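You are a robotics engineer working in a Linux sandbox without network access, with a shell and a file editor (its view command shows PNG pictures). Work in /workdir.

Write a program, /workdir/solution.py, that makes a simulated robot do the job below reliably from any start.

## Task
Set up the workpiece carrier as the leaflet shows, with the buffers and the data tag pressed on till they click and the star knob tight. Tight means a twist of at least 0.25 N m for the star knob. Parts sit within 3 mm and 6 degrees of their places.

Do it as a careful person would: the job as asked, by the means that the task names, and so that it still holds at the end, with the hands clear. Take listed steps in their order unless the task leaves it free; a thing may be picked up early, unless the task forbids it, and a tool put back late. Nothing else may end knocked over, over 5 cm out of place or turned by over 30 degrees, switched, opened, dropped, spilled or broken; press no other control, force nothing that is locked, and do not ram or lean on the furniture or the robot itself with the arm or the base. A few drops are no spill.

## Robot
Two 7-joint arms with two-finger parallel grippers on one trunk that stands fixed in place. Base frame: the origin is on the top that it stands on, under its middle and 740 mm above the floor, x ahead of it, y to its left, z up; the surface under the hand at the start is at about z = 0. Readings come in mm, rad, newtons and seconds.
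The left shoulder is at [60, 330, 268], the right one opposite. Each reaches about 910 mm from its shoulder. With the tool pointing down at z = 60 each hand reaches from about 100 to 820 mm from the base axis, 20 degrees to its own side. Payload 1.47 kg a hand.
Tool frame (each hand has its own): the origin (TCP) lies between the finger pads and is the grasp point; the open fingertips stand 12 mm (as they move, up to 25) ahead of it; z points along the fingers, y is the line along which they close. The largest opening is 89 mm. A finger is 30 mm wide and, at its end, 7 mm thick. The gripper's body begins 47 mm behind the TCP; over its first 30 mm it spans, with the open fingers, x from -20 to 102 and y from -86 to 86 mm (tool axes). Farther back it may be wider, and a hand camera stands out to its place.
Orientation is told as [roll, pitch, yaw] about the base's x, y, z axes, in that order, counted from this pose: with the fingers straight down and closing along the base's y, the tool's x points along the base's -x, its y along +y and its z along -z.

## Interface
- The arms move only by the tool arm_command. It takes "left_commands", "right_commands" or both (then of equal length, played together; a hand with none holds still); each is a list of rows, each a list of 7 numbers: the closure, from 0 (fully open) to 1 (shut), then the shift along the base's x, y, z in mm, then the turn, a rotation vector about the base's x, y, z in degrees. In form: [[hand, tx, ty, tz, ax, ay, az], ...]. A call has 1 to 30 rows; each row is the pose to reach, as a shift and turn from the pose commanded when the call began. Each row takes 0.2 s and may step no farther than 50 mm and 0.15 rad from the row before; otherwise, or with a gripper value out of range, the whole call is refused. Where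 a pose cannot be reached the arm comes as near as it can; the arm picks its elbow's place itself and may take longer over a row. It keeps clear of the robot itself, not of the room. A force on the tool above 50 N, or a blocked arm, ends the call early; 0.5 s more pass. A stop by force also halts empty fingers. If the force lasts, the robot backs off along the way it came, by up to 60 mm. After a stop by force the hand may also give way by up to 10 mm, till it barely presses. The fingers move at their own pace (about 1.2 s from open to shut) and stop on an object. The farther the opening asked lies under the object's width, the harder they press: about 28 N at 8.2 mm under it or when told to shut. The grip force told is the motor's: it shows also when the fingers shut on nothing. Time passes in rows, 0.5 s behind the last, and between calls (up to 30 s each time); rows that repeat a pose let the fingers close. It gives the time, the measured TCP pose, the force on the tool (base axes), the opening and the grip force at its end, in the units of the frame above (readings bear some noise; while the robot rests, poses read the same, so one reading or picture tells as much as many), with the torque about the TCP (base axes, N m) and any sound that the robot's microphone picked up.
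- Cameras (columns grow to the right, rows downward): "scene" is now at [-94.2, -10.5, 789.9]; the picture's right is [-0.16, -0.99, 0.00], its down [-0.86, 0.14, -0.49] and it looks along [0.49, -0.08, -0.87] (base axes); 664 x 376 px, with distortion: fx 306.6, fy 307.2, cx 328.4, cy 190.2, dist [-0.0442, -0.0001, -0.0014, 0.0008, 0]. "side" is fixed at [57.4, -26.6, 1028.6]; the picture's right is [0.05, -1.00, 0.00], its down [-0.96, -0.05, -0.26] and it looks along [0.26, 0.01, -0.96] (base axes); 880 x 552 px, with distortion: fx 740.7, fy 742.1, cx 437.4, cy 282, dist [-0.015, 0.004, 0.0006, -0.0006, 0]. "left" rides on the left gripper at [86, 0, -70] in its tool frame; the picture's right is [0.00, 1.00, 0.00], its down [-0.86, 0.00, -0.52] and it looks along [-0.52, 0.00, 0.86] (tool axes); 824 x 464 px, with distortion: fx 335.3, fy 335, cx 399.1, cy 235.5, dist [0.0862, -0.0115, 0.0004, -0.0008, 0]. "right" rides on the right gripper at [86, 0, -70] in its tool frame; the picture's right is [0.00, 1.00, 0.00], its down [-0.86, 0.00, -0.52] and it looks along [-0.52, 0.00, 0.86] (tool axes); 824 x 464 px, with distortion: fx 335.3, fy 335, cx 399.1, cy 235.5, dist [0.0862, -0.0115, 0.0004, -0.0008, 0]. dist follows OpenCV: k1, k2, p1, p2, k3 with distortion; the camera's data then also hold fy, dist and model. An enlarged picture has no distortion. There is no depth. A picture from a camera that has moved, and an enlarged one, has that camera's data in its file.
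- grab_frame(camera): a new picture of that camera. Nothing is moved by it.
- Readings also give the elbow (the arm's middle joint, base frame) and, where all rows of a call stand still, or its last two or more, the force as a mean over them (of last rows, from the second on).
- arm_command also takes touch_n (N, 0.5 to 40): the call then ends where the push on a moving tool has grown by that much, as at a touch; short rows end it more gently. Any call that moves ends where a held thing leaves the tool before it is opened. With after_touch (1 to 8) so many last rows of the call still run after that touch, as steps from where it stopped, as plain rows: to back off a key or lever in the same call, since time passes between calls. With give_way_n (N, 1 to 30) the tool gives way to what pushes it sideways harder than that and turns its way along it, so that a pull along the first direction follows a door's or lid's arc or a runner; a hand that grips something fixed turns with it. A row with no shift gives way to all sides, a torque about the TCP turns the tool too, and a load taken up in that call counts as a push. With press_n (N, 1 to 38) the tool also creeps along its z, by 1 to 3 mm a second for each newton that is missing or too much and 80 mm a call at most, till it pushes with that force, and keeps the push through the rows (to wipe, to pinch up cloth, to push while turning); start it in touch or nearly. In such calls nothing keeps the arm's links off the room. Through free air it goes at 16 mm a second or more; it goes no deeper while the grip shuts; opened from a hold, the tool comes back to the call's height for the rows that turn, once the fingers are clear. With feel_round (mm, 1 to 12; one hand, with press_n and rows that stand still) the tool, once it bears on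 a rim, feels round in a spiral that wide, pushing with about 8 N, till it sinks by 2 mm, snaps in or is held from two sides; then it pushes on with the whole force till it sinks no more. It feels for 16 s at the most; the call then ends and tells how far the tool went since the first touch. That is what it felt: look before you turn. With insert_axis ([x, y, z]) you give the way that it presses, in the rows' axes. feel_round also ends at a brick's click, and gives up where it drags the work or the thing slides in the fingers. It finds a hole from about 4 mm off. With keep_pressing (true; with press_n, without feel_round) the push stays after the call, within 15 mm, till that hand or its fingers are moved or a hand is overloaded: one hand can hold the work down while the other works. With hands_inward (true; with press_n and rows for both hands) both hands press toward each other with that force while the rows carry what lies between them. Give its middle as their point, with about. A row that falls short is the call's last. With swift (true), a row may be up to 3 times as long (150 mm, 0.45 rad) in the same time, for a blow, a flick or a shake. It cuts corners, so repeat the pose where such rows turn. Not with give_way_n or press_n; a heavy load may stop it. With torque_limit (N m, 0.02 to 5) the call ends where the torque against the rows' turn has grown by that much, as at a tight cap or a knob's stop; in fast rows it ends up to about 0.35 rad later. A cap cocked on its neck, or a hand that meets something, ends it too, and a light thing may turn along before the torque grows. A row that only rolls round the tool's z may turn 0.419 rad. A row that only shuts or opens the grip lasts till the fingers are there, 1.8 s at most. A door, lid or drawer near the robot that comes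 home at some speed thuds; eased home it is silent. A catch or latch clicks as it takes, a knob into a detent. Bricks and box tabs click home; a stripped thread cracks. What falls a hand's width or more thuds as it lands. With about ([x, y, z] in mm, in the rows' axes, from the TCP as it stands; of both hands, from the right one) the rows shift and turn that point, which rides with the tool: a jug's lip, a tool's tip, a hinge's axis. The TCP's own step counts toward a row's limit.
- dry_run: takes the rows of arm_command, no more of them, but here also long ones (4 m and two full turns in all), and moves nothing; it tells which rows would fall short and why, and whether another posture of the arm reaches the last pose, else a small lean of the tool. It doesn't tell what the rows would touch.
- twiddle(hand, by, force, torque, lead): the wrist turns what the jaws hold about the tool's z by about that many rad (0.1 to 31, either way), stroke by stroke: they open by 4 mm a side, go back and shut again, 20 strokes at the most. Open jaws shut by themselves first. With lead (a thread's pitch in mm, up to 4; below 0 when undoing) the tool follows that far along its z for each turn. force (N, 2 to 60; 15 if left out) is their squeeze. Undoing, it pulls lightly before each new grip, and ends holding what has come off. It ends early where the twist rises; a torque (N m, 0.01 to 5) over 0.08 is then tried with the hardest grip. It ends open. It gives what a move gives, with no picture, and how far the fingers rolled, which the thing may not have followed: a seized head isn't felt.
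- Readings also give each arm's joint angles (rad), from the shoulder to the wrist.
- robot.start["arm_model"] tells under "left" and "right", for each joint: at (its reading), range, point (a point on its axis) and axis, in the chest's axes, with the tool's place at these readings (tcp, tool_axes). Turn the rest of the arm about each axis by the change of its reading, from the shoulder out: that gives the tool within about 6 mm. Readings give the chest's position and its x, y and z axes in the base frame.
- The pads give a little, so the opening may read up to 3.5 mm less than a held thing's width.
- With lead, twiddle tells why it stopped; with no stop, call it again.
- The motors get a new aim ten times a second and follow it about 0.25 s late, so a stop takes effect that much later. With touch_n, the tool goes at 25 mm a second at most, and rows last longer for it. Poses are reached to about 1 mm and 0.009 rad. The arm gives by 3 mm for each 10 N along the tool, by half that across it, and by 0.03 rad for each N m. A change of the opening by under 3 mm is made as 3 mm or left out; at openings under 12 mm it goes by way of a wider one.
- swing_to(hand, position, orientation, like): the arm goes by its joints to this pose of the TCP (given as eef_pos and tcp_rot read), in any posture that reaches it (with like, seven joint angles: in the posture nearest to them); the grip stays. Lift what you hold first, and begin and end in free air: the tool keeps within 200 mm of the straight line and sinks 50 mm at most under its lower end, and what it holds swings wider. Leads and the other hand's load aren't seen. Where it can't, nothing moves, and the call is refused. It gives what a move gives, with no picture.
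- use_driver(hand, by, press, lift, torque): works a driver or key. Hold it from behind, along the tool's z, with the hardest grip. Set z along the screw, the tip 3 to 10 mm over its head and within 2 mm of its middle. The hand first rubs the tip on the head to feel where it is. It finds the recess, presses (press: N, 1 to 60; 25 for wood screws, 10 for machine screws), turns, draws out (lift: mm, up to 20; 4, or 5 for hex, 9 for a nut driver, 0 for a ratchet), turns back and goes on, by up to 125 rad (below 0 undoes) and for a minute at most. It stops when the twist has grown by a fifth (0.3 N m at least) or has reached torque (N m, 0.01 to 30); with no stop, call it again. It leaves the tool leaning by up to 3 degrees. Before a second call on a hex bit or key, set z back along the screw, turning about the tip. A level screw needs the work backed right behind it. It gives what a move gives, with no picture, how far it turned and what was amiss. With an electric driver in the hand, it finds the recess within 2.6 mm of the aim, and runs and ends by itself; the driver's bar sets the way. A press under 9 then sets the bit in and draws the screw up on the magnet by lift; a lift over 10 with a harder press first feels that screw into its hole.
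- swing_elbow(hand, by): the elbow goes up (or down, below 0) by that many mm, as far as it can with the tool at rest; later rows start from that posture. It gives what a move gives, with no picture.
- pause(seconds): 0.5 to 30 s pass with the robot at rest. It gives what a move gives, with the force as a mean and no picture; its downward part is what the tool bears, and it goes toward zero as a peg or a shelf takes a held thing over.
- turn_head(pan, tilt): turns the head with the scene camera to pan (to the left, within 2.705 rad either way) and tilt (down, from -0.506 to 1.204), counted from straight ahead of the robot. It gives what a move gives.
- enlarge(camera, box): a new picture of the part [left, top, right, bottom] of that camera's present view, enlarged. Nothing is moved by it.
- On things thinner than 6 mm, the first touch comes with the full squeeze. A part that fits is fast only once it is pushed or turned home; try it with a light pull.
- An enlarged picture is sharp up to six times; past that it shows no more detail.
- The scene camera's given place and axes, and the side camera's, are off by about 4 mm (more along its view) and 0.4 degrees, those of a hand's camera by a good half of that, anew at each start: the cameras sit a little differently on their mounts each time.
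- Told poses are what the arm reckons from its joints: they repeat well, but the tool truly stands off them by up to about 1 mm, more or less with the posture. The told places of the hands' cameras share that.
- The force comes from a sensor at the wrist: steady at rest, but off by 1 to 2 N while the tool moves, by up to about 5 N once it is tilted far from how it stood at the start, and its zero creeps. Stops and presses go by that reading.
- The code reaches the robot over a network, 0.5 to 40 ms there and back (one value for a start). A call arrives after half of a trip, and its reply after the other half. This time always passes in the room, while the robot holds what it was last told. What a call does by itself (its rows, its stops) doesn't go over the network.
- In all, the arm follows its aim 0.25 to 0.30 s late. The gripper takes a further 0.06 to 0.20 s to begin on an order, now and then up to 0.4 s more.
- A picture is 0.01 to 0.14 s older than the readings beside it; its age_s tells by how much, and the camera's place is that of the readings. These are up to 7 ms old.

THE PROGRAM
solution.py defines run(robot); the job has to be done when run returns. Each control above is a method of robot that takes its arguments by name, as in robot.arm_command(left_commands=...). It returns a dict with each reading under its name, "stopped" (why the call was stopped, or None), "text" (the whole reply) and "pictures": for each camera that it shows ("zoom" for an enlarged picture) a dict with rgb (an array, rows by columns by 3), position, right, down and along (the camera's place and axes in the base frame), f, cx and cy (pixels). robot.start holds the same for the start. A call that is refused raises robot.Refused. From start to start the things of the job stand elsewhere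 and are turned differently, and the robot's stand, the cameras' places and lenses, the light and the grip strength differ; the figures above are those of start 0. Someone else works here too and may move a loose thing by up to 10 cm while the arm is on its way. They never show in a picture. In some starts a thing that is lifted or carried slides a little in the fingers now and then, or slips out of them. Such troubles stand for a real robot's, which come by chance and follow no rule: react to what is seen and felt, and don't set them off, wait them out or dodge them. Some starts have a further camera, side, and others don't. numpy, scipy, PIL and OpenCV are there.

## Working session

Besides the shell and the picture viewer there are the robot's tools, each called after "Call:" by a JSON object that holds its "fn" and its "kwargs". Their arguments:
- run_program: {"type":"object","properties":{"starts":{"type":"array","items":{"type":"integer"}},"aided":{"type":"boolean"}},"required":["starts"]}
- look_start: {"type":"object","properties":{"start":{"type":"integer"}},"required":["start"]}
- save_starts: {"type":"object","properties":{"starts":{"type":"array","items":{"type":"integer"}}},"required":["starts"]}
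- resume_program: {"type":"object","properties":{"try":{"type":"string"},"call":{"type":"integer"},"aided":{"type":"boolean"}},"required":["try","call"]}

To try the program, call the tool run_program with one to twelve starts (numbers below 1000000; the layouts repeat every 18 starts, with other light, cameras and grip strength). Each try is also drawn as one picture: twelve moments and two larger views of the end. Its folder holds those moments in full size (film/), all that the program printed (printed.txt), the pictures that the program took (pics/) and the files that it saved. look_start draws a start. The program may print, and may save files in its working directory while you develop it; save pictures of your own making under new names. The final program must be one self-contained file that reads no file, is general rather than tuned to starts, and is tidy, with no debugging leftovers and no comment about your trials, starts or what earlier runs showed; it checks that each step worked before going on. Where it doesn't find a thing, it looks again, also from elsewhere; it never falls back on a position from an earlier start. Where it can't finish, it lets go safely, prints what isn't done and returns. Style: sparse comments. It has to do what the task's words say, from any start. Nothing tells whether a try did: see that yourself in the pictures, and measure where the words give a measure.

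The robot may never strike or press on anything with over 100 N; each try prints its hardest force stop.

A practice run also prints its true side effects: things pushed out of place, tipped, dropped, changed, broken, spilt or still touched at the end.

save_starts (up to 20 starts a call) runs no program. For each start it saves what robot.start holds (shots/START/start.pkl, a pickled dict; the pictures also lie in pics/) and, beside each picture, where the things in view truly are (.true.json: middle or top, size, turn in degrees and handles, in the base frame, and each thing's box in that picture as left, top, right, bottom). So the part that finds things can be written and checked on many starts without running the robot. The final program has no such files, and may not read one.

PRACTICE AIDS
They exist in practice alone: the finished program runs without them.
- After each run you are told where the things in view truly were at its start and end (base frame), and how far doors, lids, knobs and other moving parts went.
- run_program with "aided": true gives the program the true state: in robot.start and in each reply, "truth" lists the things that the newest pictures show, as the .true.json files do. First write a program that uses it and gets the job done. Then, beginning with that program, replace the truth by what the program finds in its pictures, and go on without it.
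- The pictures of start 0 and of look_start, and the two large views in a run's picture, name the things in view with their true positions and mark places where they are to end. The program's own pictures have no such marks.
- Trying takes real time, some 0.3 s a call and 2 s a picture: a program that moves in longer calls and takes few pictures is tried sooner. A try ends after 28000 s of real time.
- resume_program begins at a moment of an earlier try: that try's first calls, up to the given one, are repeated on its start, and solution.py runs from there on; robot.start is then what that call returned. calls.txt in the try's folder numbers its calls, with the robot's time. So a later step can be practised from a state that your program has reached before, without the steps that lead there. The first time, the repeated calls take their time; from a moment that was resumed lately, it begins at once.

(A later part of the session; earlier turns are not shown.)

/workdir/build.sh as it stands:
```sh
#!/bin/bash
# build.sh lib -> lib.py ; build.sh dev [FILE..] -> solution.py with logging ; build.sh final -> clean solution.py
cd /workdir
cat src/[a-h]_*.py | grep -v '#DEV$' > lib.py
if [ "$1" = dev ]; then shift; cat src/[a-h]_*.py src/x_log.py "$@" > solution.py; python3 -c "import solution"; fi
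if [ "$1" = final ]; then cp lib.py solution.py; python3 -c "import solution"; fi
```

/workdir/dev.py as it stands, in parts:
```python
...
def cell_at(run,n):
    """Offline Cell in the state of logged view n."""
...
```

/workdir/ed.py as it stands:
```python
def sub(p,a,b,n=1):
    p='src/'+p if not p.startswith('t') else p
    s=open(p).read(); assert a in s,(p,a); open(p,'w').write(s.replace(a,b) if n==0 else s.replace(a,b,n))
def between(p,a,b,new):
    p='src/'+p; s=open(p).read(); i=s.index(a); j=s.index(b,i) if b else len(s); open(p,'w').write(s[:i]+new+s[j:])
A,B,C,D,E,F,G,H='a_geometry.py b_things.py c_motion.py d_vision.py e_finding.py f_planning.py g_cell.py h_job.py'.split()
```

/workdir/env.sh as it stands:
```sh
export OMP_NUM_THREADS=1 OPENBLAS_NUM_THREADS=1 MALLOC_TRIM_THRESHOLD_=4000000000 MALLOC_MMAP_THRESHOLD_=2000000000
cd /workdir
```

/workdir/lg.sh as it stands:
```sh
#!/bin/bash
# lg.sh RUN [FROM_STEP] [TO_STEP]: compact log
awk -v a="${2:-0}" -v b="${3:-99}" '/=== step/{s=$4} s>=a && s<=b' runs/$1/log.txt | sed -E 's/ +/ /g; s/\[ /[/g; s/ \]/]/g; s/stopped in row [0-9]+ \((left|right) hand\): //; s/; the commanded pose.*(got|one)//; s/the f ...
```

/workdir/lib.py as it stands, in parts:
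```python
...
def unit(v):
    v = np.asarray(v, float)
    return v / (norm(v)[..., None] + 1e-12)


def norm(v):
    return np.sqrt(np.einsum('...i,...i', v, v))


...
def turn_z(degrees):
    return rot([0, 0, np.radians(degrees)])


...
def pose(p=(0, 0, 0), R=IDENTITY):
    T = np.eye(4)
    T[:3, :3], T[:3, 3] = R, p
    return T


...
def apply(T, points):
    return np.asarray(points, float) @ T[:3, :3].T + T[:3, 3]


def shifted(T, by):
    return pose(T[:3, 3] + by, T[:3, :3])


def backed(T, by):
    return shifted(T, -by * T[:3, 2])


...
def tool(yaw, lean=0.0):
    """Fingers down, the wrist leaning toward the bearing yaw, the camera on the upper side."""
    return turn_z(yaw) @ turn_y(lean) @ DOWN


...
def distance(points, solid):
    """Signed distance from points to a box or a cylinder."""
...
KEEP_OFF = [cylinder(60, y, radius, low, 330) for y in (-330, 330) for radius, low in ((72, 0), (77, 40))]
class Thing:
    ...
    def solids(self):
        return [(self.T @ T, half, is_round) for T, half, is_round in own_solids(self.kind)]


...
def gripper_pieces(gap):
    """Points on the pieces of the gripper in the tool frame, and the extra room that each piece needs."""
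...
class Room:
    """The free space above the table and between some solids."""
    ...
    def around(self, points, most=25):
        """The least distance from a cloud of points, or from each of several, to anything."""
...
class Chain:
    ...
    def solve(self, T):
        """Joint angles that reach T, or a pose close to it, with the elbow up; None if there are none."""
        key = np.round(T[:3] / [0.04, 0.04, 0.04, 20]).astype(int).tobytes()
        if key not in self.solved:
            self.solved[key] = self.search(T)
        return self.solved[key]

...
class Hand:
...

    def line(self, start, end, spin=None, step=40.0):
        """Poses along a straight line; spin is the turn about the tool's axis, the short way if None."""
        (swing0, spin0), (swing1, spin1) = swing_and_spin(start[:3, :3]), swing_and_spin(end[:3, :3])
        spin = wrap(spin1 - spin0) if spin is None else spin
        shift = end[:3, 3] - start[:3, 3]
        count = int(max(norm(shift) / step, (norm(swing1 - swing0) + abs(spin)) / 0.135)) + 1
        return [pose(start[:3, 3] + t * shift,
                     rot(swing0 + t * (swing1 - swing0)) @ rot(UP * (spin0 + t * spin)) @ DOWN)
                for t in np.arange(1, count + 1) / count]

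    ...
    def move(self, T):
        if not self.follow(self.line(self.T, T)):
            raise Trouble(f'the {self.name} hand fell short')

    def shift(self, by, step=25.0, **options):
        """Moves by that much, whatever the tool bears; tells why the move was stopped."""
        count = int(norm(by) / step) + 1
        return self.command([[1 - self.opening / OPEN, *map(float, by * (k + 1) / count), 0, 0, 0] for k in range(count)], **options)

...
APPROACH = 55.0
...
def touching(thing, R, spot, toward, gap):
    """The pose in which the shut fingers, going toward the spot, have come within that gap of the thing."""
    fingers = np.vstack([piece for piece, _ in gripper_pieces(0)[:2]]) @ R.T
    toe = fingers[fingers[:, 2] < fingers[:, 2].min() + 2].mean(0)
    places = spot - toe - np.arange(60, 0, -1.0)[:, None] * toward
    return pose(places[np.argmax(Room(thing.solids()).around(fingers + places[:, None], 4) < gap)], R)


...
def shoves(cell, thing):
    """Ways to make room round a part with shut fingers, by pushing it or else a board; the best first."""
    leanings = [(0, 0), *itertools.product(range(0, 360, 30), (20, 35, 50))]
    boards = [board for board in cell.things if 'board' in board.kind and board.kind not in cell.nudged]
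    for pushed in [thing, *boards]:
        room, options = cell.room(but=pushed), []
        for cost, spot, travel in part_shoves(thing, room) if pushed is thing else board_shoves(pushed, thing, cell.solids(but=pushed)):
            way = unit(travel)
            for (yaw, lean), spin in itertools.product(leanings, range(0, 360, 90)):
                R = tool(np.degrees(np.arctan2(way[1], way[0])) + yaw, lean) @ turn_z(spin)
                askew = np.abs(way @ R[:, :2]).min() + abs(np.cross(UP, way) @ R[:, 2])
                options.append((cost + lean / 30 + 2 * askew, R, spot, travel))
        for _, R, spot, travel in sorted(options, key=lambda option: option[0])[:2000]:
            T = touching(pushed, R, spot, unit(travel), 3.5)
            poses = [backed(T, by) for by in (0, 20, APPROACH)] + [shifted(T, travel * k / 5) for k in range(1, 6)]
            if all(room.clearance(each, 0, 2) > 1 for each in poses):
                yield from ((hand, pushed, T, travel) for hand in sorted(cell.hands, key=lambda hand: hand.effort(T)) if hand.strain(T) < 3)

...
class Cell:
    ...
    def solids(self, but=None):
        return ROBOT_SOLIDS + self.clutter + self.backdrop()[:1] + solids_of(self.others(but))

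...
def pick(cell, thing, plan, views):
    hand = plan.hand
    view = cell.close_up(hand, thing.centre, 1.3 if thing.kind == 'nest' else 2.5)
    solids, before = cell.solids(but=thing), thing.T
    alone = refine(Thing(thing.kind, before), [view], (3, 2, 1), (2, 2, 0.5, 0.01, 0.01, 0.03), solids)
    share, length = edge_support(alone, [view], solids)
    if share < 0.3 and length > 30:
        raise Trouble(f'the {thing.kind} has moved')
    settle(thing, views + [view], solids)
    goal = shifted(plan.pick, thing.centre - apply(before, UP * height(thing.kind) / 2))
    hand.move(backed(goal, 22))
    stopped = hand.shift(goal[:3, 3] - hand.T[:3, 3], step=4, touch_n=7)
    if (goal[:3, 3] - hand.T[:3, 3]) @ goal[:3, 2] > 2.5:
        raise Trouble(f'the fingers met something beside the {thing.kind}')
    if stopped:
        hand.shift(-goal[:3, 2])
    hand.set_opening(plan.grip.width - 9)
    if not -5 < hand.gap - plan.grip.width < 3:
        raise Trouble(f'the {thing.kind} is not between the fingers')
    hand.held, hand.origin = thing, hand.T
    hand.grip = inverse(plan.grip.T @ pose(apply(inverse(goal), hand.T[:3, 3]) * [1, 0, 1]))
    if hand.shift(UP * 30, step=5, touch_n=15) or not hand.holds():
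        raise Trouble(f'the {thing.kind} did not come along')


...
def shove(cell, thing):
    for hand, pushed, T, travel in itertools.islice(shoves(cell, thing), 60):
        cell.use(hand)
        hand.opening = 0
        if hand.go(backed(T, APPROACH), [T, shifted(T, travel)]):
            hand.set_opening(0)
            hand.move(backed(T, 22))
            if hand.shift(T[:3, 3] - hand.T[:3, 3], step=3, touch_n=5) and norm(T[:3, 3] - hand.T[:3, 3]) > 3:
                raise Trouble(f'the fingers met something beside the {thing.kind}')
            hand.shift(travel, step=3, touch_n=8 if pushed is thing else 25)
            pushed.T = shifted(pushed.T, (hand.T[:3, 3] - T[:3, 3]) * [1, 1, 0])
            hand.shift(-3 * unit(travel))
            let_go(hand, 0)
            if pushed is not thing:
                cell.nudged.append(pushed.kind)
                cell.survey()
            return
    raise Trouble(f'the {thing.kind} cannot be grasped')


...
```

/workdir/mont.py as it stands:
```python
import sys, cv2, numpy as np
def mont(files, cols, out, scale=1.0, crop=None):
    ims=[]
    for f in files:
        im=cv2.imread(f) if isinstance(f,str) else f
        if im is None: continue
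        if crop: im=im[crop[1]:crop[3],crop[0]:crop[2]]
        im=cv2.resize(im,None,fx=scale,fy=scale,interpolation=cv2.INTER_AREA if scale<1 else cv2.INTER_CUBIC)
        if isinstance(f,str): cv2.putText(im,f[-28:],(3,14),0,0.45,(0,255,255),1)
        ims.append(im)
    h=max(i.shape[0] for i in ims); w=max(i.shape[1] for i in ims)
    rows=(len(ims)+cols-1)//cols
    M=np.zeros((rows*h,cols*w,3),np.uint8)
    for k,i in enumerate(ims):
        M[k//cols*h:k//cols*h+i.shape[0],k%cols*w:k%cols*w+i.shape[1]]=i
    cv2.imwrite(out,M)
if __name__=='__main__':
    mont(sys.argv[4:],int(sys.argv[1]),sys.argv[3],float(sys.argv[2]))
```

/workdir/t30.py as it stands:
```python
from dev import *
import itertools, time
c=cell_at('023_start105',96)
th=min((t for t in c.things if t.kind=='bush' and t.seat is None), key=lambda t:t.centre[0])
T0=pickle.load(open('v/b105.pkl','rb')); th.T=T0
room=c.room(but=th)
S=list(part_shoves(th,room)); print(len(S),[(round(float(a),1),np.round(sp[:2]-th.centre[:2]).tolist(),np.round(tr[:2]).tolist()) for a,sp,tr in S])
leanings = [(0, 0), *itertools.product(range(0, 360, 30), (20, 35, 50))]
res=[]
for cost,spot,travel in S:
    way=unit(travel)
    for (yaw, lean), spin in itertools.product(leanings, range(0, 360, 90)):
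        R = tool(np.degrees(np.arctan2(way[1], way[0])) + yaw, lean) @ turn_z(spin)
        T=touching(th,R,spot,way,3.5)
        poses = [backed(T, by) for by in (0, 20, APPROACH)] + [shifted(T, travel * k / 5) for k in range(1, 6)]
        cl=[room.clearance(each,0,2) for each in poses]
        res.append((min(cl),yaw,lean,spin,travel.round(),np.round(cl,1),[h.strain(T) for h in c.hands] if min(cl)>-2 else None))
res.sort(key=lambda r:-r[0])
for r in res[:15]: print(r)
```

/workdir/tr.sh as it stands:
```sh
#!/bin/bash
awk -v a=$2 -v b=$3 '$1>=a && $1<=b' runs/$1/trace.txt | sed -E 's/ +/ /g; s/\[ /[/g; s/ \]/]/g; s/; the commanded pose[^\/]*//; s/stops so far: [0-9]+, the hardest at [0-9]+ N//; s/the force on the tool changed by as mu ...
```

```bash
cd /workdir && . ./env.sh && cat >> t30.py <<'E'
_,yaw,lean,spin,travel,_,_=res[0]
for cost,spot,tr in S:
    if np.allclose(tr.round(),travel):
        way=unit(tr);R = tool(np.degrees(np.arctan2(way[1], way[0])) + yaw, lean) @ turn_z(spin);T=touching(th,R,spot,way,3.5)
        for TT in (T,shifted(T,tr)):
            print(spot-th.centre,[[round(float(distance(apply(TT,p),s).min()-m),1) for p,m in gripper_pieces(0)] for s in KEEP_OFF[:2]],[round(float(apply(TT,p)[:,2].min()-m),1) for p,m in gripper_pieces(0)], [round(float(room.around(apply(TT,p))-m),1) for p,m in gripper_pieces(0)])
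E
timeout 500 python3 t30.py | cut -c1-330
```

```text
20 [(-5.3, [6.0, -3.0], [25.0, 43.0]), (-2.9, [10.0, -6.0], [25.0, 43.0]), (-8.7, [6.0, -3.0], [50.0, 87.0]), (-6.3, [10.0, -6.0], [50.0, 87.0]), (-3.2, [7.0, -2.0], [17.0, 47.0]), (-0.8, [11.0, -4.0], [17.0, 47.0]), (-8.1, [7.0, -2.0], [34.0, 94.0]), (-5.7, [11.0, -4.0], [34.0, 94.0]), (-4.5, [0.0, 0.0], [9.0, 49.0]), (-0.9, [7
(np.float64(2.0), 270, 50, 270, array([17., 47.,  0.]), array([2., 2., 2., 2., 2., 2., 2., 2.]), [inf, np.float64(0.12599020706143538)])
(np.float64(-0.34214298168060964), 270, 50, 90, array([ 9., 49.,  0.]), array([ 1.1,  2. ,  2. , -0.2, -0.3, -0.3, -0.3, -0.2]), [inf, np.float64(0.05966430247908239)])
(np.float64(-0.3421429816846313), 270, 50, 270, array([ 9., 49.,  0.]), array([ 1.1,  2. ,  2. , -0.2, -0.3, -0.3, -0.3, -0.2]), [inf, np.float64(0.05958709088999381)])
(np.float64(-0.9926399008454041), 270, 50, 270, array([25., 43.,  0.]), array([-1.,  2.,  2., -1., -1.,  0.,  2.,  2.]), [inf, np.float64(0.1141083619353318)])
(np.float64(-1.340510620082398), 180, 50, 90, array([ 9., 49.,  0.]), array([-0.6,  2. ,  2. , -1.2, -1.3, -1.3, -1.3, -0.5]), [inf, np.float64(1.0324170421713275)])
(np.float64(-1.3513411561552253), 270, 50, 90, array([17., 47.,  0.]), array([ 1. ,  1.2,  2. , -1.3, -1.3, -1.4, -1.3, -1.2]), [inf, np.float64(0.12603204992259442)])
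(np.float64(-1.3689438345027298), 180, 50, 270, array([ 9., 49.,  0.]), array([-0.6, -1.4,  2. , -1.2, -1.3, -1.3, -1.3, -0.5]), [inf, np.float64(1.0326810789709482)])
(np.float64(-1.6314696641467208), 240, 50, 270, array([17., 98.,  0.]), array([ 2. ,  2. ,  2. , -0.7, -1.6,  2. ,  2. , -1.6]), [inf, np.float64(0.0)])
(np.float64(-1.6713429741442951), 60, 50, 270, array([   0., -100.,    0.]), array([-1.7,  2. ,  2. , -1.6,  2. ,  2. ,  2. ,  2. ]), [inf, np.float64(0.3214132255874609)])
(np.float64(-1.8575884450570612), 240, 50, 90, array([ 9., 49.,  0.]), array([ 2. ,  2. ,  2. ,  1.9, -0.7, -1.9, -1.6, -0. ]), [inf, np.float64(0.0)])
(np.float64(-1.8575884450671083), 240, 50, 270, array([ 9., 49.,  0.]), array([ 2. ,  2. ,  2. ,  1.9, -0.7, -1.9, -1.6, -0. ]), [inf, np.float64(0.0)])
(np.float64(-1.957073068609816), 270, 50, 90, array([17., 47.,  0.]), array([-2. ,  2. ,  2. , -1.9, -2. , -1.9, -1.4, -0.9]), [inf, np.float64(0.12603204992259442)])
(np.float64(-1.9570730686181008), 270, 50, 270, array([17., 47.,  0.]), array([-2. ,  2. ,  2. , -1.9, -2. , -1.9, -1.4,  0.5]), [inf, np.float64(0.12599020706143538)])
(np.float64(-2.0194189012151256), 270, 50, 270, array([ 9., 49.,  0.]), array([ 2.,  2.,  2.,  2.,  2.,  2.,  2., -2.]), None)
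(np.float64(-2.0194189012639114), 270, 50, 90, array([ 9., 49.,  0.]), array([ 2.,  2.,  2.,  2.,  2.,  2.,  2., -2.]), None)
[ 6.61 -2.41 -8.04] [[-2.0, 10.6, 16.3, 12.7, 40.8, 69.5, 95.9], [13.5, 9.5, 11.3, 7.7, 35.8, 64.5, 90.9]] [5.0, 14.7, 16.8, 9.0, 29.9, 41.1, 76.2] [-2.0, 9.5, 11.3, 7.7, 20.0, 21.0, 15.0]
[ 6.61 -2.41 -8.04] [[0.5, 12.5, 18.1, 14.5, 40.8, 48.3, 96.0], [14.9, 10.8, 13.1, 9.5, 35.8, 43.3, 91.0]] [5.0, 14.7, 16.8, 9.0, 29.9, 41.1, 76.2] [0.5, 10.8, 13.1, 9.0, 6.0, 21.0, 15.0]
[11.11 -4.04 -8.04] [[2.8, 15.4, 21.1, 17.5, 45.5, 73.4, 100.7], [16.6, 13.0, 16.1, 12.5, 40.5, 68.4, 95.7]] [5.0, 14.7, 16.8, 9.0, 29.9, 41.1, 76.2] [2.8, 13.0, 16.1, 9.0, 20.0, 21.0, 15.0]
[11.11 -4.04 -8.04] [[5.1, 17.2, 22.8, 19.2, 45.6, 53.0, 100.8], [17.9, 14.5, 17.8, 14.2, 40.6, 48.0, 95.8]] [5.0, 14.7, 16.8, 9.0, 29.9, 41.1, 76.2] [5.0, 14.5, 16.8, 9.0, 5.9, 21.0, 15.0]
```

```bash
cd /workdir && . ./env.sh && cat > e.py <<'E'
from ed import *
sub(F, "key=lambda option: option[0])[:2000]:", "key=lambda option: option[0])[:8000]:")
sub(C, """    def line(self, start, end, spin=None, step=40.0):
        \"\"\"Poses along a straight line; spin is the turn about the tool's axis, the short way if None.\"\"\"
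""", """    def line(self, start, end, spin=None, step=None):
        \"\"\"Poses along a straight line; spin is the turn about the tool's axis, the short way if None.\"\"\"
        step = step or (20 if self.held else 40)
""")
E
python3 e.py && ./build.sh lib && cat resume.py; cat src/x_log.py; W=200 ./lg.sh 023_start105 | grep -n -m3 -B6 -A3 slipped; grep -n "enlarge\|swing_to" runs/023_start105/calls.txt | sed -n '60,75p'
```

```text
"""resume.py RUN STEP [LAST]: builds a solution.py that goes on from that step's state; prints the call to resume from."""
import sys,pickle,base64,re,subprocess,zlib
run,step=sys.argv[1],int(sys.argv[2]); last=int(sys.argv[3]) if len(sys.argv)>3 else 11
raw=open('runs/%s/state%02d.pkl'%(run,step),'rb').read(); s=pickle.loads(raw)
open('v/x_resume.py','w').write('''

PATIENCE = 2
def run(robot):
    import base64, zlib
    s = _pickle.loads(zlib.decompress(base64.b64decode(%r)))
    for k, v in s['start'].items():
        robot.start.setdefault(k, v)
    cell = Cell(robot); log_start(cell)
    cell.reply = robot.pause(seconds=0.5)
    cell.clutter, cell.bare = s['clutter'], s['bare']
    for k, T, sc, seat in s['things']:
        t = Thing(k, T, sc); t.seat = seat; cell.things.append(t)
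    for h, d in zip(cell.hands, s['hands']):
        h.mount, h.mat, h.opening = d['mount'], d['mat'], d['opening']
    for number, (kind, at) in list(enumerate(STEPS))[%d:%d]:
        log('=== step', number, kind); log_step(cell, number)
        if not do_step(cell, kind, pose(at)):
            print('not done:', kind)
            break
'''%(base64.b64encode(zlib.compress(raw)).decode(),step,last+1))
subprocess.run(['./build.sh','dev','v/x_resume.py'])
t=s['reply']['time']; calls=[l.split() for l in open('runs/%s/calls.txt'%run)]
print(t,[c for c in calls if abs(float(c[1])-t)<0.3])

import time as _time, pickle as _pickle
_LOG = dict(cell=None, n=0, v=0, t0=_time.time())
np.set_printoptions(precision=2, suppress=True, linewidth=200)
def log(*a):
    c = _LOG['cell']
    with open('log.txt', 'a') as f:
        print('%6.1f' % (c.reply['time'] if c else 0), *[x if not isinstance(x, str) else x.replace('\n', ' / ') for x in a], file=f)
def log_start(cell):
    _LOG['cell'] = cell
def _state(cell):
    return dict(things=[(t.kind, t.T, t.score, t.seat) for t in cell.things], clutter=cell.clutter,
                hands=[dict(mount=h.mount, mat=h.mat, opening=h.opening, grip=h.grip, held=h.held and cell.things.index(h.held)) for h in cell.hands],
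                reply={k: v for k, v in cell.reply.items() if k != 'pictures'})
def log_step(cell, number):
    s = _state(cell); s['bare'] = cell.bare; s['start'] = {k: v for k, v in cell.robot.start.items() if k != 'pictures'}
    _pickle.dump(s, open('state%02d.pkl' % number, 'wb'))
def log_things(cell):
    log('   things', '; '.join('%s %d,%d,%d t%d s%.0f' % (t.kind, *t.centre, t.tilt, t.score * (100 if t.kind in PLATES else 1)) for t in cell.things if t.seat is None))
def log_views(tag, views, things, centre=None):
    for view in views:
        im = np.ascontiguousarray(view.rgb[..., ::-1]).copy()
        for t in things:
            pts = apply(t.T, outline(t.kind, apply(inverse(t.T), view.eye), 2.0)[0]); pts = pts[view.sees(pts)]
            for u in view.project(pts): cv2.circle(im, tuple(np.round(u * 16).astype(int).tolist()), 14, (255, 0, 255), -1, cv2.LINE_AA, 4)
        cv2.imwrite('o%03d_%s_%s.jpg' % (view.n, tag, things[0].kind.replace(' ', '')), im)
_call, _picture = Cell.call, Cell.picture
def _logged_call(self, name, **a):
    r = _call(self, name, **a)
    side = 'left' if 'left_commands' in a or a.get('hand') == 'left' else 'right'
    opts = {k: v for k, v in a.items() if k not in ('left_commands', 'right_commands', 'hand', 'like', 'position', 'orientation')}
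    extra = [l for l in r['text'].split('\n') if not l.startswith(('time', 'left_', 'right_', 'chest', 'head', 'left joints', 'right joints'))]
    with open('trace.txt', 'a') as f:
        print('%6.1f' % r['time'], name[:7], side[0], len(a.get(side + '_commands', ())), opts, np.array(r[side + '_eef_pos']), 'F', np.array(r[side + '_wrist_force']), 'gap', r[side + '_finger_gap'],
              'q', np.round(r[side + '_joint angles'], 1), ' / '.join(extra), file=f)
    return r
def _logged_picture(self, hand, box):
    view = _picture(self, hand, box)
    _LOG['v'] += 1; view.n = _LOG['v']
    s = _state(self); s.update(hand=hand.name, T=hand.T, gap=hand.gap, told=view.told, f=view.f, middle=view.middle, png=cv2.imencode('.png', view.rgb)[1])
    _pickle.dump(s, open('v%03d.pkl' % view.n, 'wb'))
    return view
Cell.call, Cell.picture = _logged_call, _logged_picture
292:292 479.2 s enlarge
298:298 518.4 s enlarge
301:301 521.0 s enlarge
307:307 533.6 s enlarge
311:311 541.2 s enlarge
318:318 550.7 s enlarge
322:322 557.5 s enlarge
328:328 597.2 s enlarge
333:333 607.4 s enlarge
340:340 643.9 s enlarge
344:344 650.7 s enlarge
350:350 660.5 s enlarge
354:354 667.4 s enlarge
360:360 698.7 s enlarge
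364:364 703.1 s enlarge
371:371 730.2 s enlarge
```

```bash
cd /workdir && . ./env.sh && W=150 ./lg.sh 023_start105 | grep -n -B4 -A4 -m2 "TROUBLE"; ./tr.sh 023_start105 640 700 | cut -c1-170 | head -30
```

```text
102- 406.8 plan right 13.93 b 90 w 27.6 10 [0. -0.05 -1.] [503. -518. 33.] [-0. -0. -1.]
103- 438.5 pregrasp 54 0.86 242 [-0.07 -0.29 -0.61]
104- 441.2 down [-0.16 -0.18 0.68] False [506.19 -311.63 14.7] 90
105- 443.0 shut 27.2 27.6 [0. 0. 0.3]
106: 448.3 TROUBLE right hand the held thing left the tool
107- 456.8 elbow left [-157. 360. 470.] [-138. 262. 480.] [-152. 320. 477.]
108- 486.2 things leaflet 539,15,132 t0 s0; nest 434,-235,38 t0 s93; carrier 296,8,10 t0 s86; board B 369,-234,11 t0 s94; board A 369,269,5 t0 s63; knob 4
109- 521.0 inspect bush [499.43 -524.1 44.2] [59, 60] [('tag', 65, -133), ('tag', 116, -138), ('bush', 64, -139), ('tag', 67, -139)] [482.07 -512.99 15.19
110: 521.0 TROUBLE the bush is not where it was seen
111- 533.5 elbow left [-143. 319. 485.] [-75. 443. 508.] [-104. 405. 505.]
112- 547.2 elbow left [-105. 365. 513.] [-64. 257. 529.] [-93. 320. 523.]
113- 550.6 elbow right [-147. -290. 478.] [-74. -442. 509.] [-113. -388. 504.]
114- 563.5 elbow right [-102. -348. 517.] [-64. -258. 529.] [-92. -316. 524.]
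 640.4 r 15 {} [299.4 -469.2 339.5] F [0. 0.6 0.1] gap 26.5 q [0.6 -1. -0.6 2.3 -0.5 1.7 0.6] 
 641.8 swing_e r 0 {'by': 55.97548241365729} [299.5 -469.3 340.1] F [0. -0.1 0.1] gap 26.5 q [-0.2 -0.7 -0.2 2.3 -0.1 1.5 0.2] 
 643.8 l 7 {} [335. 289.4 379.4] F [-0.2 0.5 -0.8] gap 70.4 q [0.1 -0.9 0.1 2.4 -0. 1.3 0.1] 
 648.7 l 21 {} [275.6 174. 388.] F [-0.3 0.1 0.] gap 70.4 q [0.9 -0.6 -0.2 2.1 -0.1 1.7 -1.6] 
 650.7 l 7 {} [254.6 134.6 389.3] F [-0.5 -0.1 0.] gap 70.4 q [1.1 -0.6 -0.3 2. -0. 1.8 -2.3] 
 655.5 l 21 {} [287.6 378. 353.8] F [-0.4 0.1 -0.3] gap 70.4 q [0.2 -0.8 -0.2 2.3 -0.2 1.7 -0.5] 
 657.7 l 8 {} [299.4 470.3 340.2] F [-0.4 0.2 -0.1] gap 70.4 q [-0.2 -0.7 -0.2 2.3 -0.1 1.5 0.2] 
 660.5 r 7 {} [335.3 -291.1 380.] F [0.2 0.8 0.6] gap 26.5 q [0.1 -1. 0.1 2.4 0. 1.3 0.1] 
 665.4 r 21 {} [275.5 -173.5 387.1] F [-0.2 0.2 0.] gap 26.5 q [0.9 -0.6 -0.2 2.1 -0.1 1.7 -1.6] 
 667.3 r 7 {} [254.7 -135.4 390.2] F [0. -0.2 -0.1] gap 26.5 q [1.1 -0.6 -0.3 2. 0. 1.8 -2.3] 
 672.3 r 21 {} [287.2 -377.3 353.7] F [-0.1 0.3 -0.1] gap 26.5 q [0.1 -0.8 -0.2 2.3 -0.1 1.7 -0.5] 
 675.2 r 8 {} [300. -469.4 340.3] F [0.1 0.4 0.3] gap 26.5 q [-0.2 -0.7 -0.2 2.3 -0.1 1.5 0.2] 
 698.7 r 20 {} [267.1 -415. 144.9] F [0. 0.8 0.8] gap 26.5 q [0.4 -1. -1.1 2.7 -0.4 1.3 -1.8] 
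```

```bash
cd /workdir && . ./env.sh && sed -i 's/^PATIENCE = 2/PATIENCE = 6/' resume.py && python3 resume.py 023_start105 6 6 && awk '$2>445 && $2<460' runs/023_start105/calls.txt; W=150 ./lg.sh 023_start105 | grep "=== step" | tail -2
```

```text
401.9 [['251', '401.9', 's', 'arm_command'], ['252', '401.9', 's', 'enlarge']]
269 445.1 s dry_run
270 448.3 s arm_command
271 449.5 s arm_command
272 450.6 s arm_command
273 450.8 s dry_run
274 453.7 s arm_command
275 453.8 s dry_run
276 455.8 s arm_command
277 456.8 s swing_elbow
278 456.8 s enlarge
279 456.9 s dry_run
 371.9 === step 5 bush
 401.9 === step 6 bush
```

Call:
{"fn": "resume_program", "kwargs": {"try": "023_start105", "call": 272}}

```text
start 105: the program ran to its end; ended at 1424 s after 508 calls; force stops 2, the hardest at 50 N; side effects: none; picture: runs/027_start105/film.png
truly, at the start (base frame, mm): carrier plate middle [296.0, 10.0, 39.0], turned 122.0 degrees; brass bush middle [365.0, -175.0, 22.0], turned -90.0 degrees; thin locating pin middle [194.0, -192.0, 11.0], turned 91.0 degrees; brass bush middle [507.0, -311.0, 14.0], turned 90.0 degrees; thick locating pin middle [247.0, -294.0, 27.0], turned 43.0 degrees; nest plate middle [435.0, -235.0, 38.0], turned -90.0 degrees; thick washer middle [415.0, 171.0, 14.0], turned 161.0 degrees; corner buffer middle [494.0, 224.0, 17.0], turned -99.0 degrees; corner buffer middle [357.0, 338.0, 22.0], turned 3.0 degrees; corner buffer middle [297.0, 312.0, 22.0], turned 177.0 degrees; corner buffer middle [328.0, 234.0, 22.0], turned -115.0 degrees; star knob middle [431.0, 342.0, 26.0], turned -73.0 degrees; data tag middle [275.0, 158.0, 15.0], turned 1.0 degrees; buffer board middle [370.0, 270.0, 9.0], turned -90.0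 degrees; pin board middle [370.0, -235.0, 15.0], turned -90.0 degrees; leaflet middle [635.0, 20.0, 133.0], turned -90.0 degrees
truly, at the end (base frame, mm): carrier plate middle [297.0, 8.0, 39.0], turned 122.0 degrees; brass bush middle [317.0, -23.0, 18.0], turned -46.0 degrees; thin locating pin middle [194.0, -192.0, 11.0], turned 91.0 degrees; brass bush middle [157.0, -337.0, 12.0], turned 158.0 degrees; thick locating pin middle [247.0, -294.0, 27.0], turned 44.0 degrees; nest plate middle [436.0, -235.0, 38.0], turned -90.0 degrees; thick washer middle [415.0, 171.0, 14.0], turned 161.0 degrees; corner buffer middle [307.0, 113.0, 30.0], turned 175.0 degrees; corner buffer middle [288.0, -97.0, 30.0], turned -53.0 degrees; corner buffer middle [396.0, -29.0, 30.0], turned 158.0 degrees; corner buffer middle [199.0, 46.0, 30.0], turned -105.0 degrees; star knob middle [431.0, 342.0, 26.0], turned -73.0 degrees; data tag middle [346.0, 38.0, 27.0], turned -32.0 degrees; pin board middle [371.0, -235.0, 15.0], turned -90.0 degrees; orange wiper middle [352.0, 557.0, 19.0], its own corners [[253.0, 536.0, 26.0], [265.0, 613.0, 1.0], [451.0, 656.0, 1.0], [323.0, 512.0, 10.0]], 28% lying open; buffer board middle [370.0, 270.0, 9.0], turned -90.0 degrees
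the bush is not where it was seen; looking again
the bush cannot be grasped; looking again
arm_command was refused: the rows must be a list of 1 to 30 entries; looking again
arm_command was refused: the rows must be a list of 1 to 30 entries; looking again
arm_command was refused: the rows must be a list of 1 to 30 entries; looking again
right hand stopped in row 1 (right hand): the force on the tool passed its limit at 50 N (the readings are from after the stop); the commanded pose is now the measured one; looking again
arm_command was refused: the rows must be a list of 1 to 30 entries; looking again
not done: bush
```

```bash
cd /workdir && . ./env.sh && W=200 ./lg.sh 027_start105 | grep -v "elbow\|things" | cut -c1-220; cat runs/027_start105/printed.txt | head -3
```

```text
 451.6 === step 6 bush
 456.3 inspect bush [505.7 -311.89 13.87] [1, 2] [('tag', 76, -72), ('bush', 64, -82), ('tag', 104, -88), ('tag', 104, -88)] [476.61 -306.7 38.65]
 456.3 TROUBLE the bush is not where it was seen
 533.1 inspect bush [132.02 -341.57 10.35] [7, 8] [('bush', 92, 109), ('bush', 92, 109), ('bush', 31, 39), ('tag', 90, 20)] [133.18 -340.55 12.87]
 533.1 shove right bush [146.99 -378.45 26.54] [-0.72 0.26 -0.64] [17.1 46.98 0.]
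 562.9 TROUBLE the bush cannot be grasped
 638.4 inspect bush [133.28 -340.47 12.86] [13, 14] [('bush', 93, 108), ('bush', 93, 103), ('bush', 30, 39), ('bush', 2, 23)] [133.31 -340.79 13.06]
 638.4 shove right bush [147.22 -378.62 26.54] [-0.72 0.26 -0.64] [17.1 46.98 0.]
 685.3 shoved [17.18 46.62 -0.14] None [0.2 -0.5 -0.6]
 695.0 inspect bush [150.67 -294.01 12.91] [15, 16] [('bush', 90, 139), ('bush', 90, 139), ('bush', 69, 31), ('tag', 91, 31)] [141.67 -303.3 13.46]
 695.0 shove right bush [162.18 -332.18 29.43] [-0.56 -0.1 -0.82] [-17.36 98.48 0.]
 726.2 unflip right [-0.52 -0.68 -0.01 2.31 -0.01 1.51 0.]
 726.2 shove left bush [162.18 -332.18 29.43] [-0.56 -0.1 -0.82] [-17.36 98.48 0.]
 726.2 shove right bush [162.18 -332.18 29.43] [-0.56 -0.1 -0.82] [-17.36 98.48 0.]
 726.2 shove left bush [162.18 -332.18 29.43] [-0.56 -0.1 -0.82] [-17.36 98.48 0.]
 726.2 shove right bush [166.82 -328.2 29.43] [-0.54 -0.2 -0.82] [-34.2 93.97 0.]
 726.2 shove left bush [166.82 -328.2 29.43] [-0.54 -0.2 -0.82] [-34.2 93.97 0.]
 726.2 shove right bush [166.82 -328.2 29.43] [-0.54 -0.2 -0.82] [-34.2 93.97 0.]
 726.2 shove left bush [166.82 -328.2 29.43] [-0.54 -0.2 -0.82] [-34.2 93.97 0.]
 726.2 shove right bush [162.21 -336.3 29.43] [-0.57 -0. -0.82] [0. 100. 0.]
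 726.2 shove left bush [162.21 -336.3 29.43] [-0.57 -0. -0.82] [0. 100. 0.]
 726.2 shove right bush [162.21 -336.3 29.43] [-0.57 -0. -0.82] [0. 100. 0.]
 757.8 TROUBLE arm_command was refused: the rows must be a list of 1 to 30 entries
 841.7 inspect bush [141.28 -302.74 8.71] [21, 22] [('bush', 90, 137), ('bush', 90, 136), ('tag', 90, 30), ('bush', 48, 29)] [141.7 -303.91 12.66]
 865.2 plan left 29.69 b 90 w 23 10 [-0.24 -0.15 -0.96] [461. 52. 36.] [0.09 -0. -1.]
 865.2 plan left 32.53 b 90 w 23 10 [-0.24 -0.15 -0.96] [461. 52. 36.] [0.09 -0. -1.]
 865.2 plan left 32.69 b 90 w 23 10 [-0.24 -0.15 -0.96] [461. 52. 36.] [0.09 -0. -1.]
 865.2 shove right bush [138.21 -259.74 26.54] [-0.38 -0.66 -0.64] [25. -43.3 0.]
 865.2 shove left bush [138.21 -259.74 26.54] [-0.38 -0.66 -0.64] [25. -43.3 0.]
 910.7 shoved [25.29 -43.26 0.16] None [-0.4 -0.2 0.3]
 926.8 unflip left [-0.51 -0.69 -0.01 2.31 -0.01 1.51 0.]
 935.2 inspect bush [166.98 -347.18 12.66] [23, 24] [('bush', 68, 110), ('bush', 68, 110), ('bush', 92, 22), ('bush', 92, 21)] [155.72 -336.7 11.71]
 946.9 shove right bush [167.75 -307.69 26.54] [-0.66 0.38 -0.64] [0. -100. 0.]
 994.2 TROUBLE arm_command was refused: the rows must be a list of 1 to 30 entries
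1008.0 unflip right [-0.51 -0.68 -0.01 2.31 -0.01 1.52 0.]
1072.7 inspect bush [155.15 -338.02 9.18] [29, 30] [('bush', 69, 110), ('bush', 68, 110), ('bush', 68, 107), ('tag', 86, 8)] [155.85 -337.17 11.31]
1072.7 shove right bush [157.44 -300.3 29.43] [-0.56 -0.1 -0.82] [17.36 -98.48 0.]
1106.5 shove left bush [157.44 -300.3 29.43] [-0.56 -0.1 -0.82] [17.36 -98.48 0.]
1106.5 shove right bush [157.44 -300.3 29.43] [-0.56 -0.1 -0.82] [17.36 -98.48 0.]
1106.5 shove left bush [157.44 -300.3 29.43] [-0.56 -0.1 -0.82] [17.36 -98.48 0.]
1106.5 shove right bush [163.81 -301.14 29.43] [-0.57 -0. -0.82] [0. -100. 0.]
1106.5 shove left bush [163.81 -301.14 29.43] [-0.57 -0. -0.82] [0. -100. 0.]
1106.5 shove right bush [163.81 -301.14 29.43] [-0.57 -0. -0.82] [0. -100. 0.]
1106.5 shove left bush [163.81 -301.14 29.43] [-0.57 -0. -0.82] [0. -100. 0.]
1106.5 shove right bush [163.81 -370.14 29.43] [-0.57 -0. -0.82] [0. 100. 0.]
1106.5 shove right bush [163.81 -370.14 29.43] [-0.57 -0. -0.82] [0. 100. 0.]
1106.5 shove right bush [167.99 -308.13 26.54] [-0.66 0.38 -0.64] [0. -100. 0.]
1150.9 TROUBLE arm_command was refused: the rows must be a list of 1 to 30 entries
1226.2 inspect bush [154.84 -336.56 11.57] [35, 36] [('bush', 68, 108), ('bush', 68, 107), ('bush', 68, 107), ('bush', 176, 1)] [156.01 -336.86 11.24]
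1233.5 shove right bush [157.53 -300.04 29.43] [-0.56 -0.1 -0.82] [17.36 -98.48 0.]
1263.4 shove left bush [157.53 -300.04 29.43] [-0.56 -0.1 -0.82] [17.36 -98.48 0.]
1263.4 shove right bush [157.53 -300.04 29.43] [-0.56 -0.1 -0.82] [17.36 -98.48 0.]
1263.4 shove left bush [157.53 -300.04 29.43] [-0.56 -0.1 -0.82] [17.36 -98.48 0.]
1263.4 shove right bush [163.9 -300.87 29.43] [-0.57 -0. -0.82] [0. -100. 0.]
1282.6 TROUBLE right hand the force on the tool passed its limit at 50 N (the readings are from after the stop)
1365.5 inspect bush [154.73 -335.74 4.8] [41, 42] [('bush', 69, 109), ('bush', 69, 108), ('bush', 69, 108), ('bush', 179, -2)] [156.08 -336.8 11.51]
1365.5 shove right bush [168.2 -307.8 26.54] [-0.66 0.38 -0.64] [0. -100. 0.]
1422.3 TROUBLE arm_command was refused: the rows must be a list of 1 to 30 entries
the bush is not where it was seen; looking again
the bush cannot be grasped; looking again
arm_command was refused: the rows must be a list of 1 to 30 entries; looking again
```

```bash
cd /workdir && . ./env.sh && ./tr.sh 027_start105 1233 1290 | cut -c1-260
```

```text
1233.5 swing_e r 0 {'by': 15.434777682888182} [290. -366.2 161.] F [-0.1 0.4 0.5] gap 9.9 q [-0.6 -0.8 0.2 2.8 0.4 1.2 -2.2] 
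1262.2 r 18 {} [300.2 -470.4 340.5] F [0.1 0.1 0.9] gap 0.0 q [-1.3 -0.8 0.5 2.3 0.4 1.6 -0.4] 
1263.4 swing_e r 0 {'by': 27.499570984409843} [300.1 -470.6 340.2] F [0.3 -0.1 0.5] gap 0.0 q [-0.9 -0.7 0.2 2.3 0.2 1.5 -0.2] 
1279.0 r 21 {} [320.2 -119. 104.2] F [0.5 -0.8 0.1] gap 0.0 q [-0.2 0.2 0.7 2.2 0.2 1.3 -1.1] 
1280.8 r 6 {} [194.4 -301.6 75.2] F [0. -0.9 0.1] gap 0.0 q [-0.4 -0.4 0.5 2.9 0.2 1.2 -1.7] 
1281.5 r 1 {} [194.9 -301.3 75.2] F [0.5 -0.7 0.2] gap 0.0 q [-0.4 -0.4 0.5 2.9 0.2 1.2 -1.7] 
1282.6 r 1 {} [179.4 -301.5 52.7] F [0. -1. 2.8] gap 0.0 q [-0.4 -0.3 0.6 2.9 0.2 1.1 -1.6]  / stopped in row 1 (right hand): the force on the tool passed its limit at 50 N (the readings are from after the stop)
1283.7 r 1 {} [180.7 -301.6 53.9] F [-0.5 -1.1 6.5] gap 9.5 q [-0.4 -0.3 0.6 2.9 0.2 1.1 -1.7] 
1284.9 r 3 {} [210.2 -301.5 97.8] F [0.6 -1. 0.1] gap 9.9 q [-0.4 -0.4 0.5 2.8 0.2 1.3 -1.6] 
1289.8 r 21 {} [295.8 -462.3 328.7] F [0.3 0.3 1.2] gap 9.9 q [-1.1 -0.8 0.4 2.3 0.2 1.6 -0.4] 
```

```bash
cd /workdir && . ./env.sh && cat > t30.py <<'E'
from dev import *
c=cell_at('027_start105',36)
for t in c.things:
    if t.seat is None: print(t.kind,t.centre,round(t.tilt),t.axis,round(t.score))
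room=c.room()
pin=Room(Thing('thick pin',pose((247,-294,0))).solids())
way=np.array([0,-1.,0])
for yaw in range(0,360,30):
  for spin in range(0,360,90):
    R=tool(-90+yaw,35)@turn_z(spin)
    if abs(R[0,2]+0.57)<0.02:
        T=pose((177,-301,49),R)
        print(spin,[round(float(room.around(apply(T,p))),1) for p,m in gripper_pieces(0)],[round(float(pin.around(apply(T,p))),1) for p,m in gripper_pieces(0)], c.hands[1].chain.solve(T))
E
timeout 500 python3 t30.py
```

```text
leaflet [539.53  15.14 132.5 ] 0 [-0. -0.  1.] 0
nest [ 433.76 -234.95   37.79] 0 [-0. -0.  1.] 1
carrier [296.17   8.53  10.  ] 0 [-0. -0.  1.] 1
board B [ 368.74 -234.74   12.  ] 0 [ 0. -0.  1.] 1
board A [369.01 269.86   6.  ] 0 [0. 0. 1.] 1
knob [429.87 341.68  27.38] 4 [ 0.05 -0.04  1.  ] 99
bush [ 154.84 -336.56   11.57] 70 [0.44 0.83 0.35] 52
thick pin [ 246.18 -293.62   27.8 ] 1 [-0.01  0.    1.  ] 71
thin pin [ 191.45 -191.63   11.31] 90 [-1.   -0.02  0.01] 71
washer [413.62 170.49  14.1 ] 43 [-0.01 -0.68  0.73] 62
0 [15.9, 25.0, 25.0, 25.0, 25.0, -15.5, 25.0] [20.0, 25.0, 25.0, 25.0, 25.0, 25.0, 25.0] [ 0.12 -0.27 -0.    2.94  0.08  1.08 -3.08]
90 [13.6, 25.0, 25.0, 5.0, 25.0, 25.0, 25.0] [24.6, 25.0, 25.0, 6.4, 25.0, 25.0, 25.0] [ 0.12 -0.27 -0.    2.94  0.08  1.08 -1.51]
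180 [15.9, 25.0, 25.0, 25.0, 25.0, 4.8, 25.0] [20.0, 25.0, 25.0, 25.0, 25.0, 3.8, 25.0] [ 0.12 -0.27 -0.    2.94  0.08  1.08  0.06]
270 [13.6, 25.0, 25.0, 5.0, 25.0, 25.0, 25.0] [24.6, 25.0, 25.0, 6.4, 25.0, 25.0, 25.0] [ 0.12 -0.27 -0.    2.94  0.08  1.08  1.63]
```

```bash
cd /workdir && . ./env.sh && cat > e.py <<'E'
from ed import *
sub(C, "count = int(norm(by) / step) + 1\n", "count = min(int(norm(by) / step) + 1, 30)\n")
sub(H, "    hand.move(backed(goal, 22))\n", "    hand.move(backed(goal, APPROACH))\n")
sub(H, """            hand.move(backed(T, 22))
""", "")
E
python3 e.py && ./build.sh lib && python3 resume.py 023_start105 6 6
```

```text
401.9 [['251', '401.9', 's', 'arm_command'], ['252', '401.9', 's', 'enlarge']]
```

Call:
{"fn": "resume_program", "kwargs": {"try": "023_start105", "call": 272}}

```text
start 105: the program ran to its end; ended at 955 s after 277 calls; force stops 0; side effects: none; picture: runs/028_start105/film.png
truly, at the start (base frame, mm): carrier plate middle [296.0, 10.0, 39.0], turned 122.0 degrees; brass bush middle [365.0, -175.0, 22.0], turned -90.0 degrees; thin locating pin middle [194.0, -192.0, 11.0], turned 91.0 degrees; brass bush middle [507.0, -311.0, 14.0], turned 90.0 degrees; thick locating pin middle [247.0, -294.0, 27.0], turned 43.0 degrees; nest plate middle [435.0, -235.0, 38.0], turned -90.0 degrees; thick washer middle [415.0, 171.0, 14.0], turned 161.0 degrees; corner buffer middle [494.0, 224.0, 17.0], turned -99.0 degrees; corner buffer middle [357.0, 338.0, 22.0], turned 3.0 degrees; corner buffer middle [297.0, 312.0, 22.0], turned 177.0 degrees; corner buffer middle [328.0, 234.0, 22.0], turned -115.0 degrees; star knob middle [431.0, 342.0, 26.0], turned -73.0 degrees; data tag middle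 [275.0, 158.0, 15.0], turned 1.0 degrees; buffer board middle [370.0, 270.0, 9.0], turned -90.0 degrees; pin board middle [370.0, -235.0, 15.0], turned -90.0 degrees; leaflet middle [635.0, 20.0, 133.0], turned -90.0 degrees
truly, at the end (base frame, mm): carrier plate middle [297.0, 8.0, 39.0], turned 122.0 degrees; brass bush middle [317.0, -23.0, 18.0], turned -46.0 degrees; thin locating pin middle [194.0, -192.0, 11.0], turned 91.0 degrees; brass bush middle [279.0, 39.0, 18.0], turned 178.0 degrees; thick locating pin middle [247.0, -294.0, 27.0], turned 43.0 degrees; nest plate middle [435.0, -235.0, 38.0], turned -90.0 degrees; thick washer middle [415.0, 171.0, 14.0], turned 161.0 degrees; corner buffer middle [307.0, 113.0, 30.0], turned 175.0 degrees; corner buffer middle [288.0, -97.0, 30.0], turned -53.0 degrees; corner buffer middle [396.0, -29.0, 30.0], turned 158.0 degrees; corner buffer middle [199.0, 46.0, 30.0], turned -105.0 degrees; star knob middle [431.0, 342.0, 26.0], turned -73.0 degrees; data tag middle [346.0, 38.0, 27.0], turned -32.0 degrees; buffer board middle [370.0, 270.0, 9.0], turned -90.0 degrees; pin board middle [370.0, -235.0, 15.0], turned -90.0 degrees; orange wiper middle [352.0, 557.0, 19.0], its own corners [[253.0, 536.0, 26.0], [265.0, 613.0, 1.0], [451.0, 656.0, 1.0], [323.0, 512.0, 10.0]], 28% lying open
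the bush is not where it was seen; looking again
the bush cannot be grasped; looking again
```

```bash
cd /workdir && . ./env.sh && W=160 ./lg.sh 028_start105 | grep -v "elbow\|things" | cut -c1-160 | head -30; ./build.sh dev && cp -r src v/src_029
```

```text
 451.6 === step 6 bush
 456.2 inspect bush [505.7 -311.89 13.87] [1, 2] [('tag', 75, -92), ('tag', 66, -93), ('bush', 63, -98), ('bush', 69, -98)] [476.96 -306.94 39.19]
 456.2 TROUBLE the bush is not where it was seen
 529.4 inspect bush [132.16 -341.16 10.83] [7, 8] [('bush', 93, 109), ('bush', 93, 109), ('bush', 32, 34), ('tag', 39, 22)] [133.1 -340.77 13.16]
 529.4 shove right bush [146.89 -378.62 26.54] [-0.72 0.26 -0.64] [17.1 46.98 0.]
 560.6 TROUBLE the bush cannot be grasped
 634.7 inspect bush [133.24 -340.66 13.15] [13, 14] [('bush', 93, 112), ('bush', 93, 111), ('bush', 5, 24), ('tag', 54, 19)] [133.06 -340.7 13.02]
 634.7 shove right bush [146.9 -378.57 26.54] [-0.72 0.26 -0.64] [17.1 46.98 0.]
 680.5 shoved [17.6 46.97 0.06] None [0.3 -0.5 -0.4]
 690.3 inspect bush [150.78 -293.62 13.01] [15, 16] [('bush', 90, 139), ('bush', 90, 138), ('tag', 90, 31), ('tag', 90, 31)] [141.72 -302.5 13.51]
 690.3 shove right bush [162.14 -331.39 29.43] [-0.56 -0.1 -0.82] [-17.36 98.48 0.]
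 731.3 unflip right [-0.51 -0.68 -0.01 2.31 -0.01 1.51 0.01]
 731.3 shove left bush [162.14 -331.39 29.43] [-0.56 -0.1 -0.82] [-17.36 98.48 0.]
 731.3 shove right bush [162.14 -331.39 29.43] [-0.56 -0.1 -0.82] [-17.36 98.48 0.]
 731.3 shove left bush [162.14 -331.39 29.43] [-0.56 -0.1 -0.82] [-17.36 98.48 0.]
 731.3 shove right bush [166.5 -326.47 29.43] [-0.54 -0.2 -0.82] [-34.2 93.97 0.]
 731.3 shove left bush [166.5 -326.47 29.43] [-0.54 -0.2 -0.82] [-34.2 93.97 0.]
 731.3 shove right bush [166.5 -326.47 29.43] [-0.54 -0.2 -0.82] [-34.2 93.97 0.]
 731.3 shove left bush [166.5 -326.47 29.43] [-0.54 -0.2 -0.82] [-34.2 93.97 0.]
 731.3 shove right bush [162.28 -334.49 29.43] [-0.57 -0. -0.82] [0. 100. 0.]
 731.3 shove left bush [162.28 -334.49 29.43] [-0.57 -0. -0.82] [0. 100. 0.]
 731.3 shove right bush [162.28 -334.49 29.43] [-0.57 -0. -0.82] [0. 100. 0.]
 769.9 shoved [2.32 100.49 2.17] None [0. -0.6 -0.4]
 781.4 inspect bush [144.05 -202. 13.51] [17, 18] [('bush', 90, 74), ('bush', 90, 74), ('tag', 55, 0), ('bush', 126, 0)] [133.21 -271.99 14.09]
 789.5 inspect bush [133.21 -271.99 14.09] [17, 18] [('bush', 89, 75), ('bush', 90, 75), ('bush', 126, 3), ('tag', 55, 0)] [133.4 -271.62 14.65]
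 789.5 shove right bush [110.94 -242.41 29.43] [-0.37 -0.44 -0.82] [76.6 -64.28 0.]
 815.7 shoved [76.16 -64.19 0.27] None [0.4 -0.8 0.2]
 825.8 inspect bush [209.57 -335.83 14.61] [19, 20] [('bush', 69, 104), ('bush', 69, 101), ('bush', 88, 21), ('tag', 90, 20)] [204.95 -288.95 11.41]
 839.9 inspect bush [204.95 -288.95 11.41] [19, 20, 21] [('bush', 69, 114), ('bush', 69, 113), ('bush', 76, 22), ('tag', 66, 4)] [204.82 -288.92 11.21]
 839.9 plan right 17.62 b -90 w 27.6 10 [-0.36 -0.09 -0.93] [494. -534. 33.] [0. 0. -1.]
```

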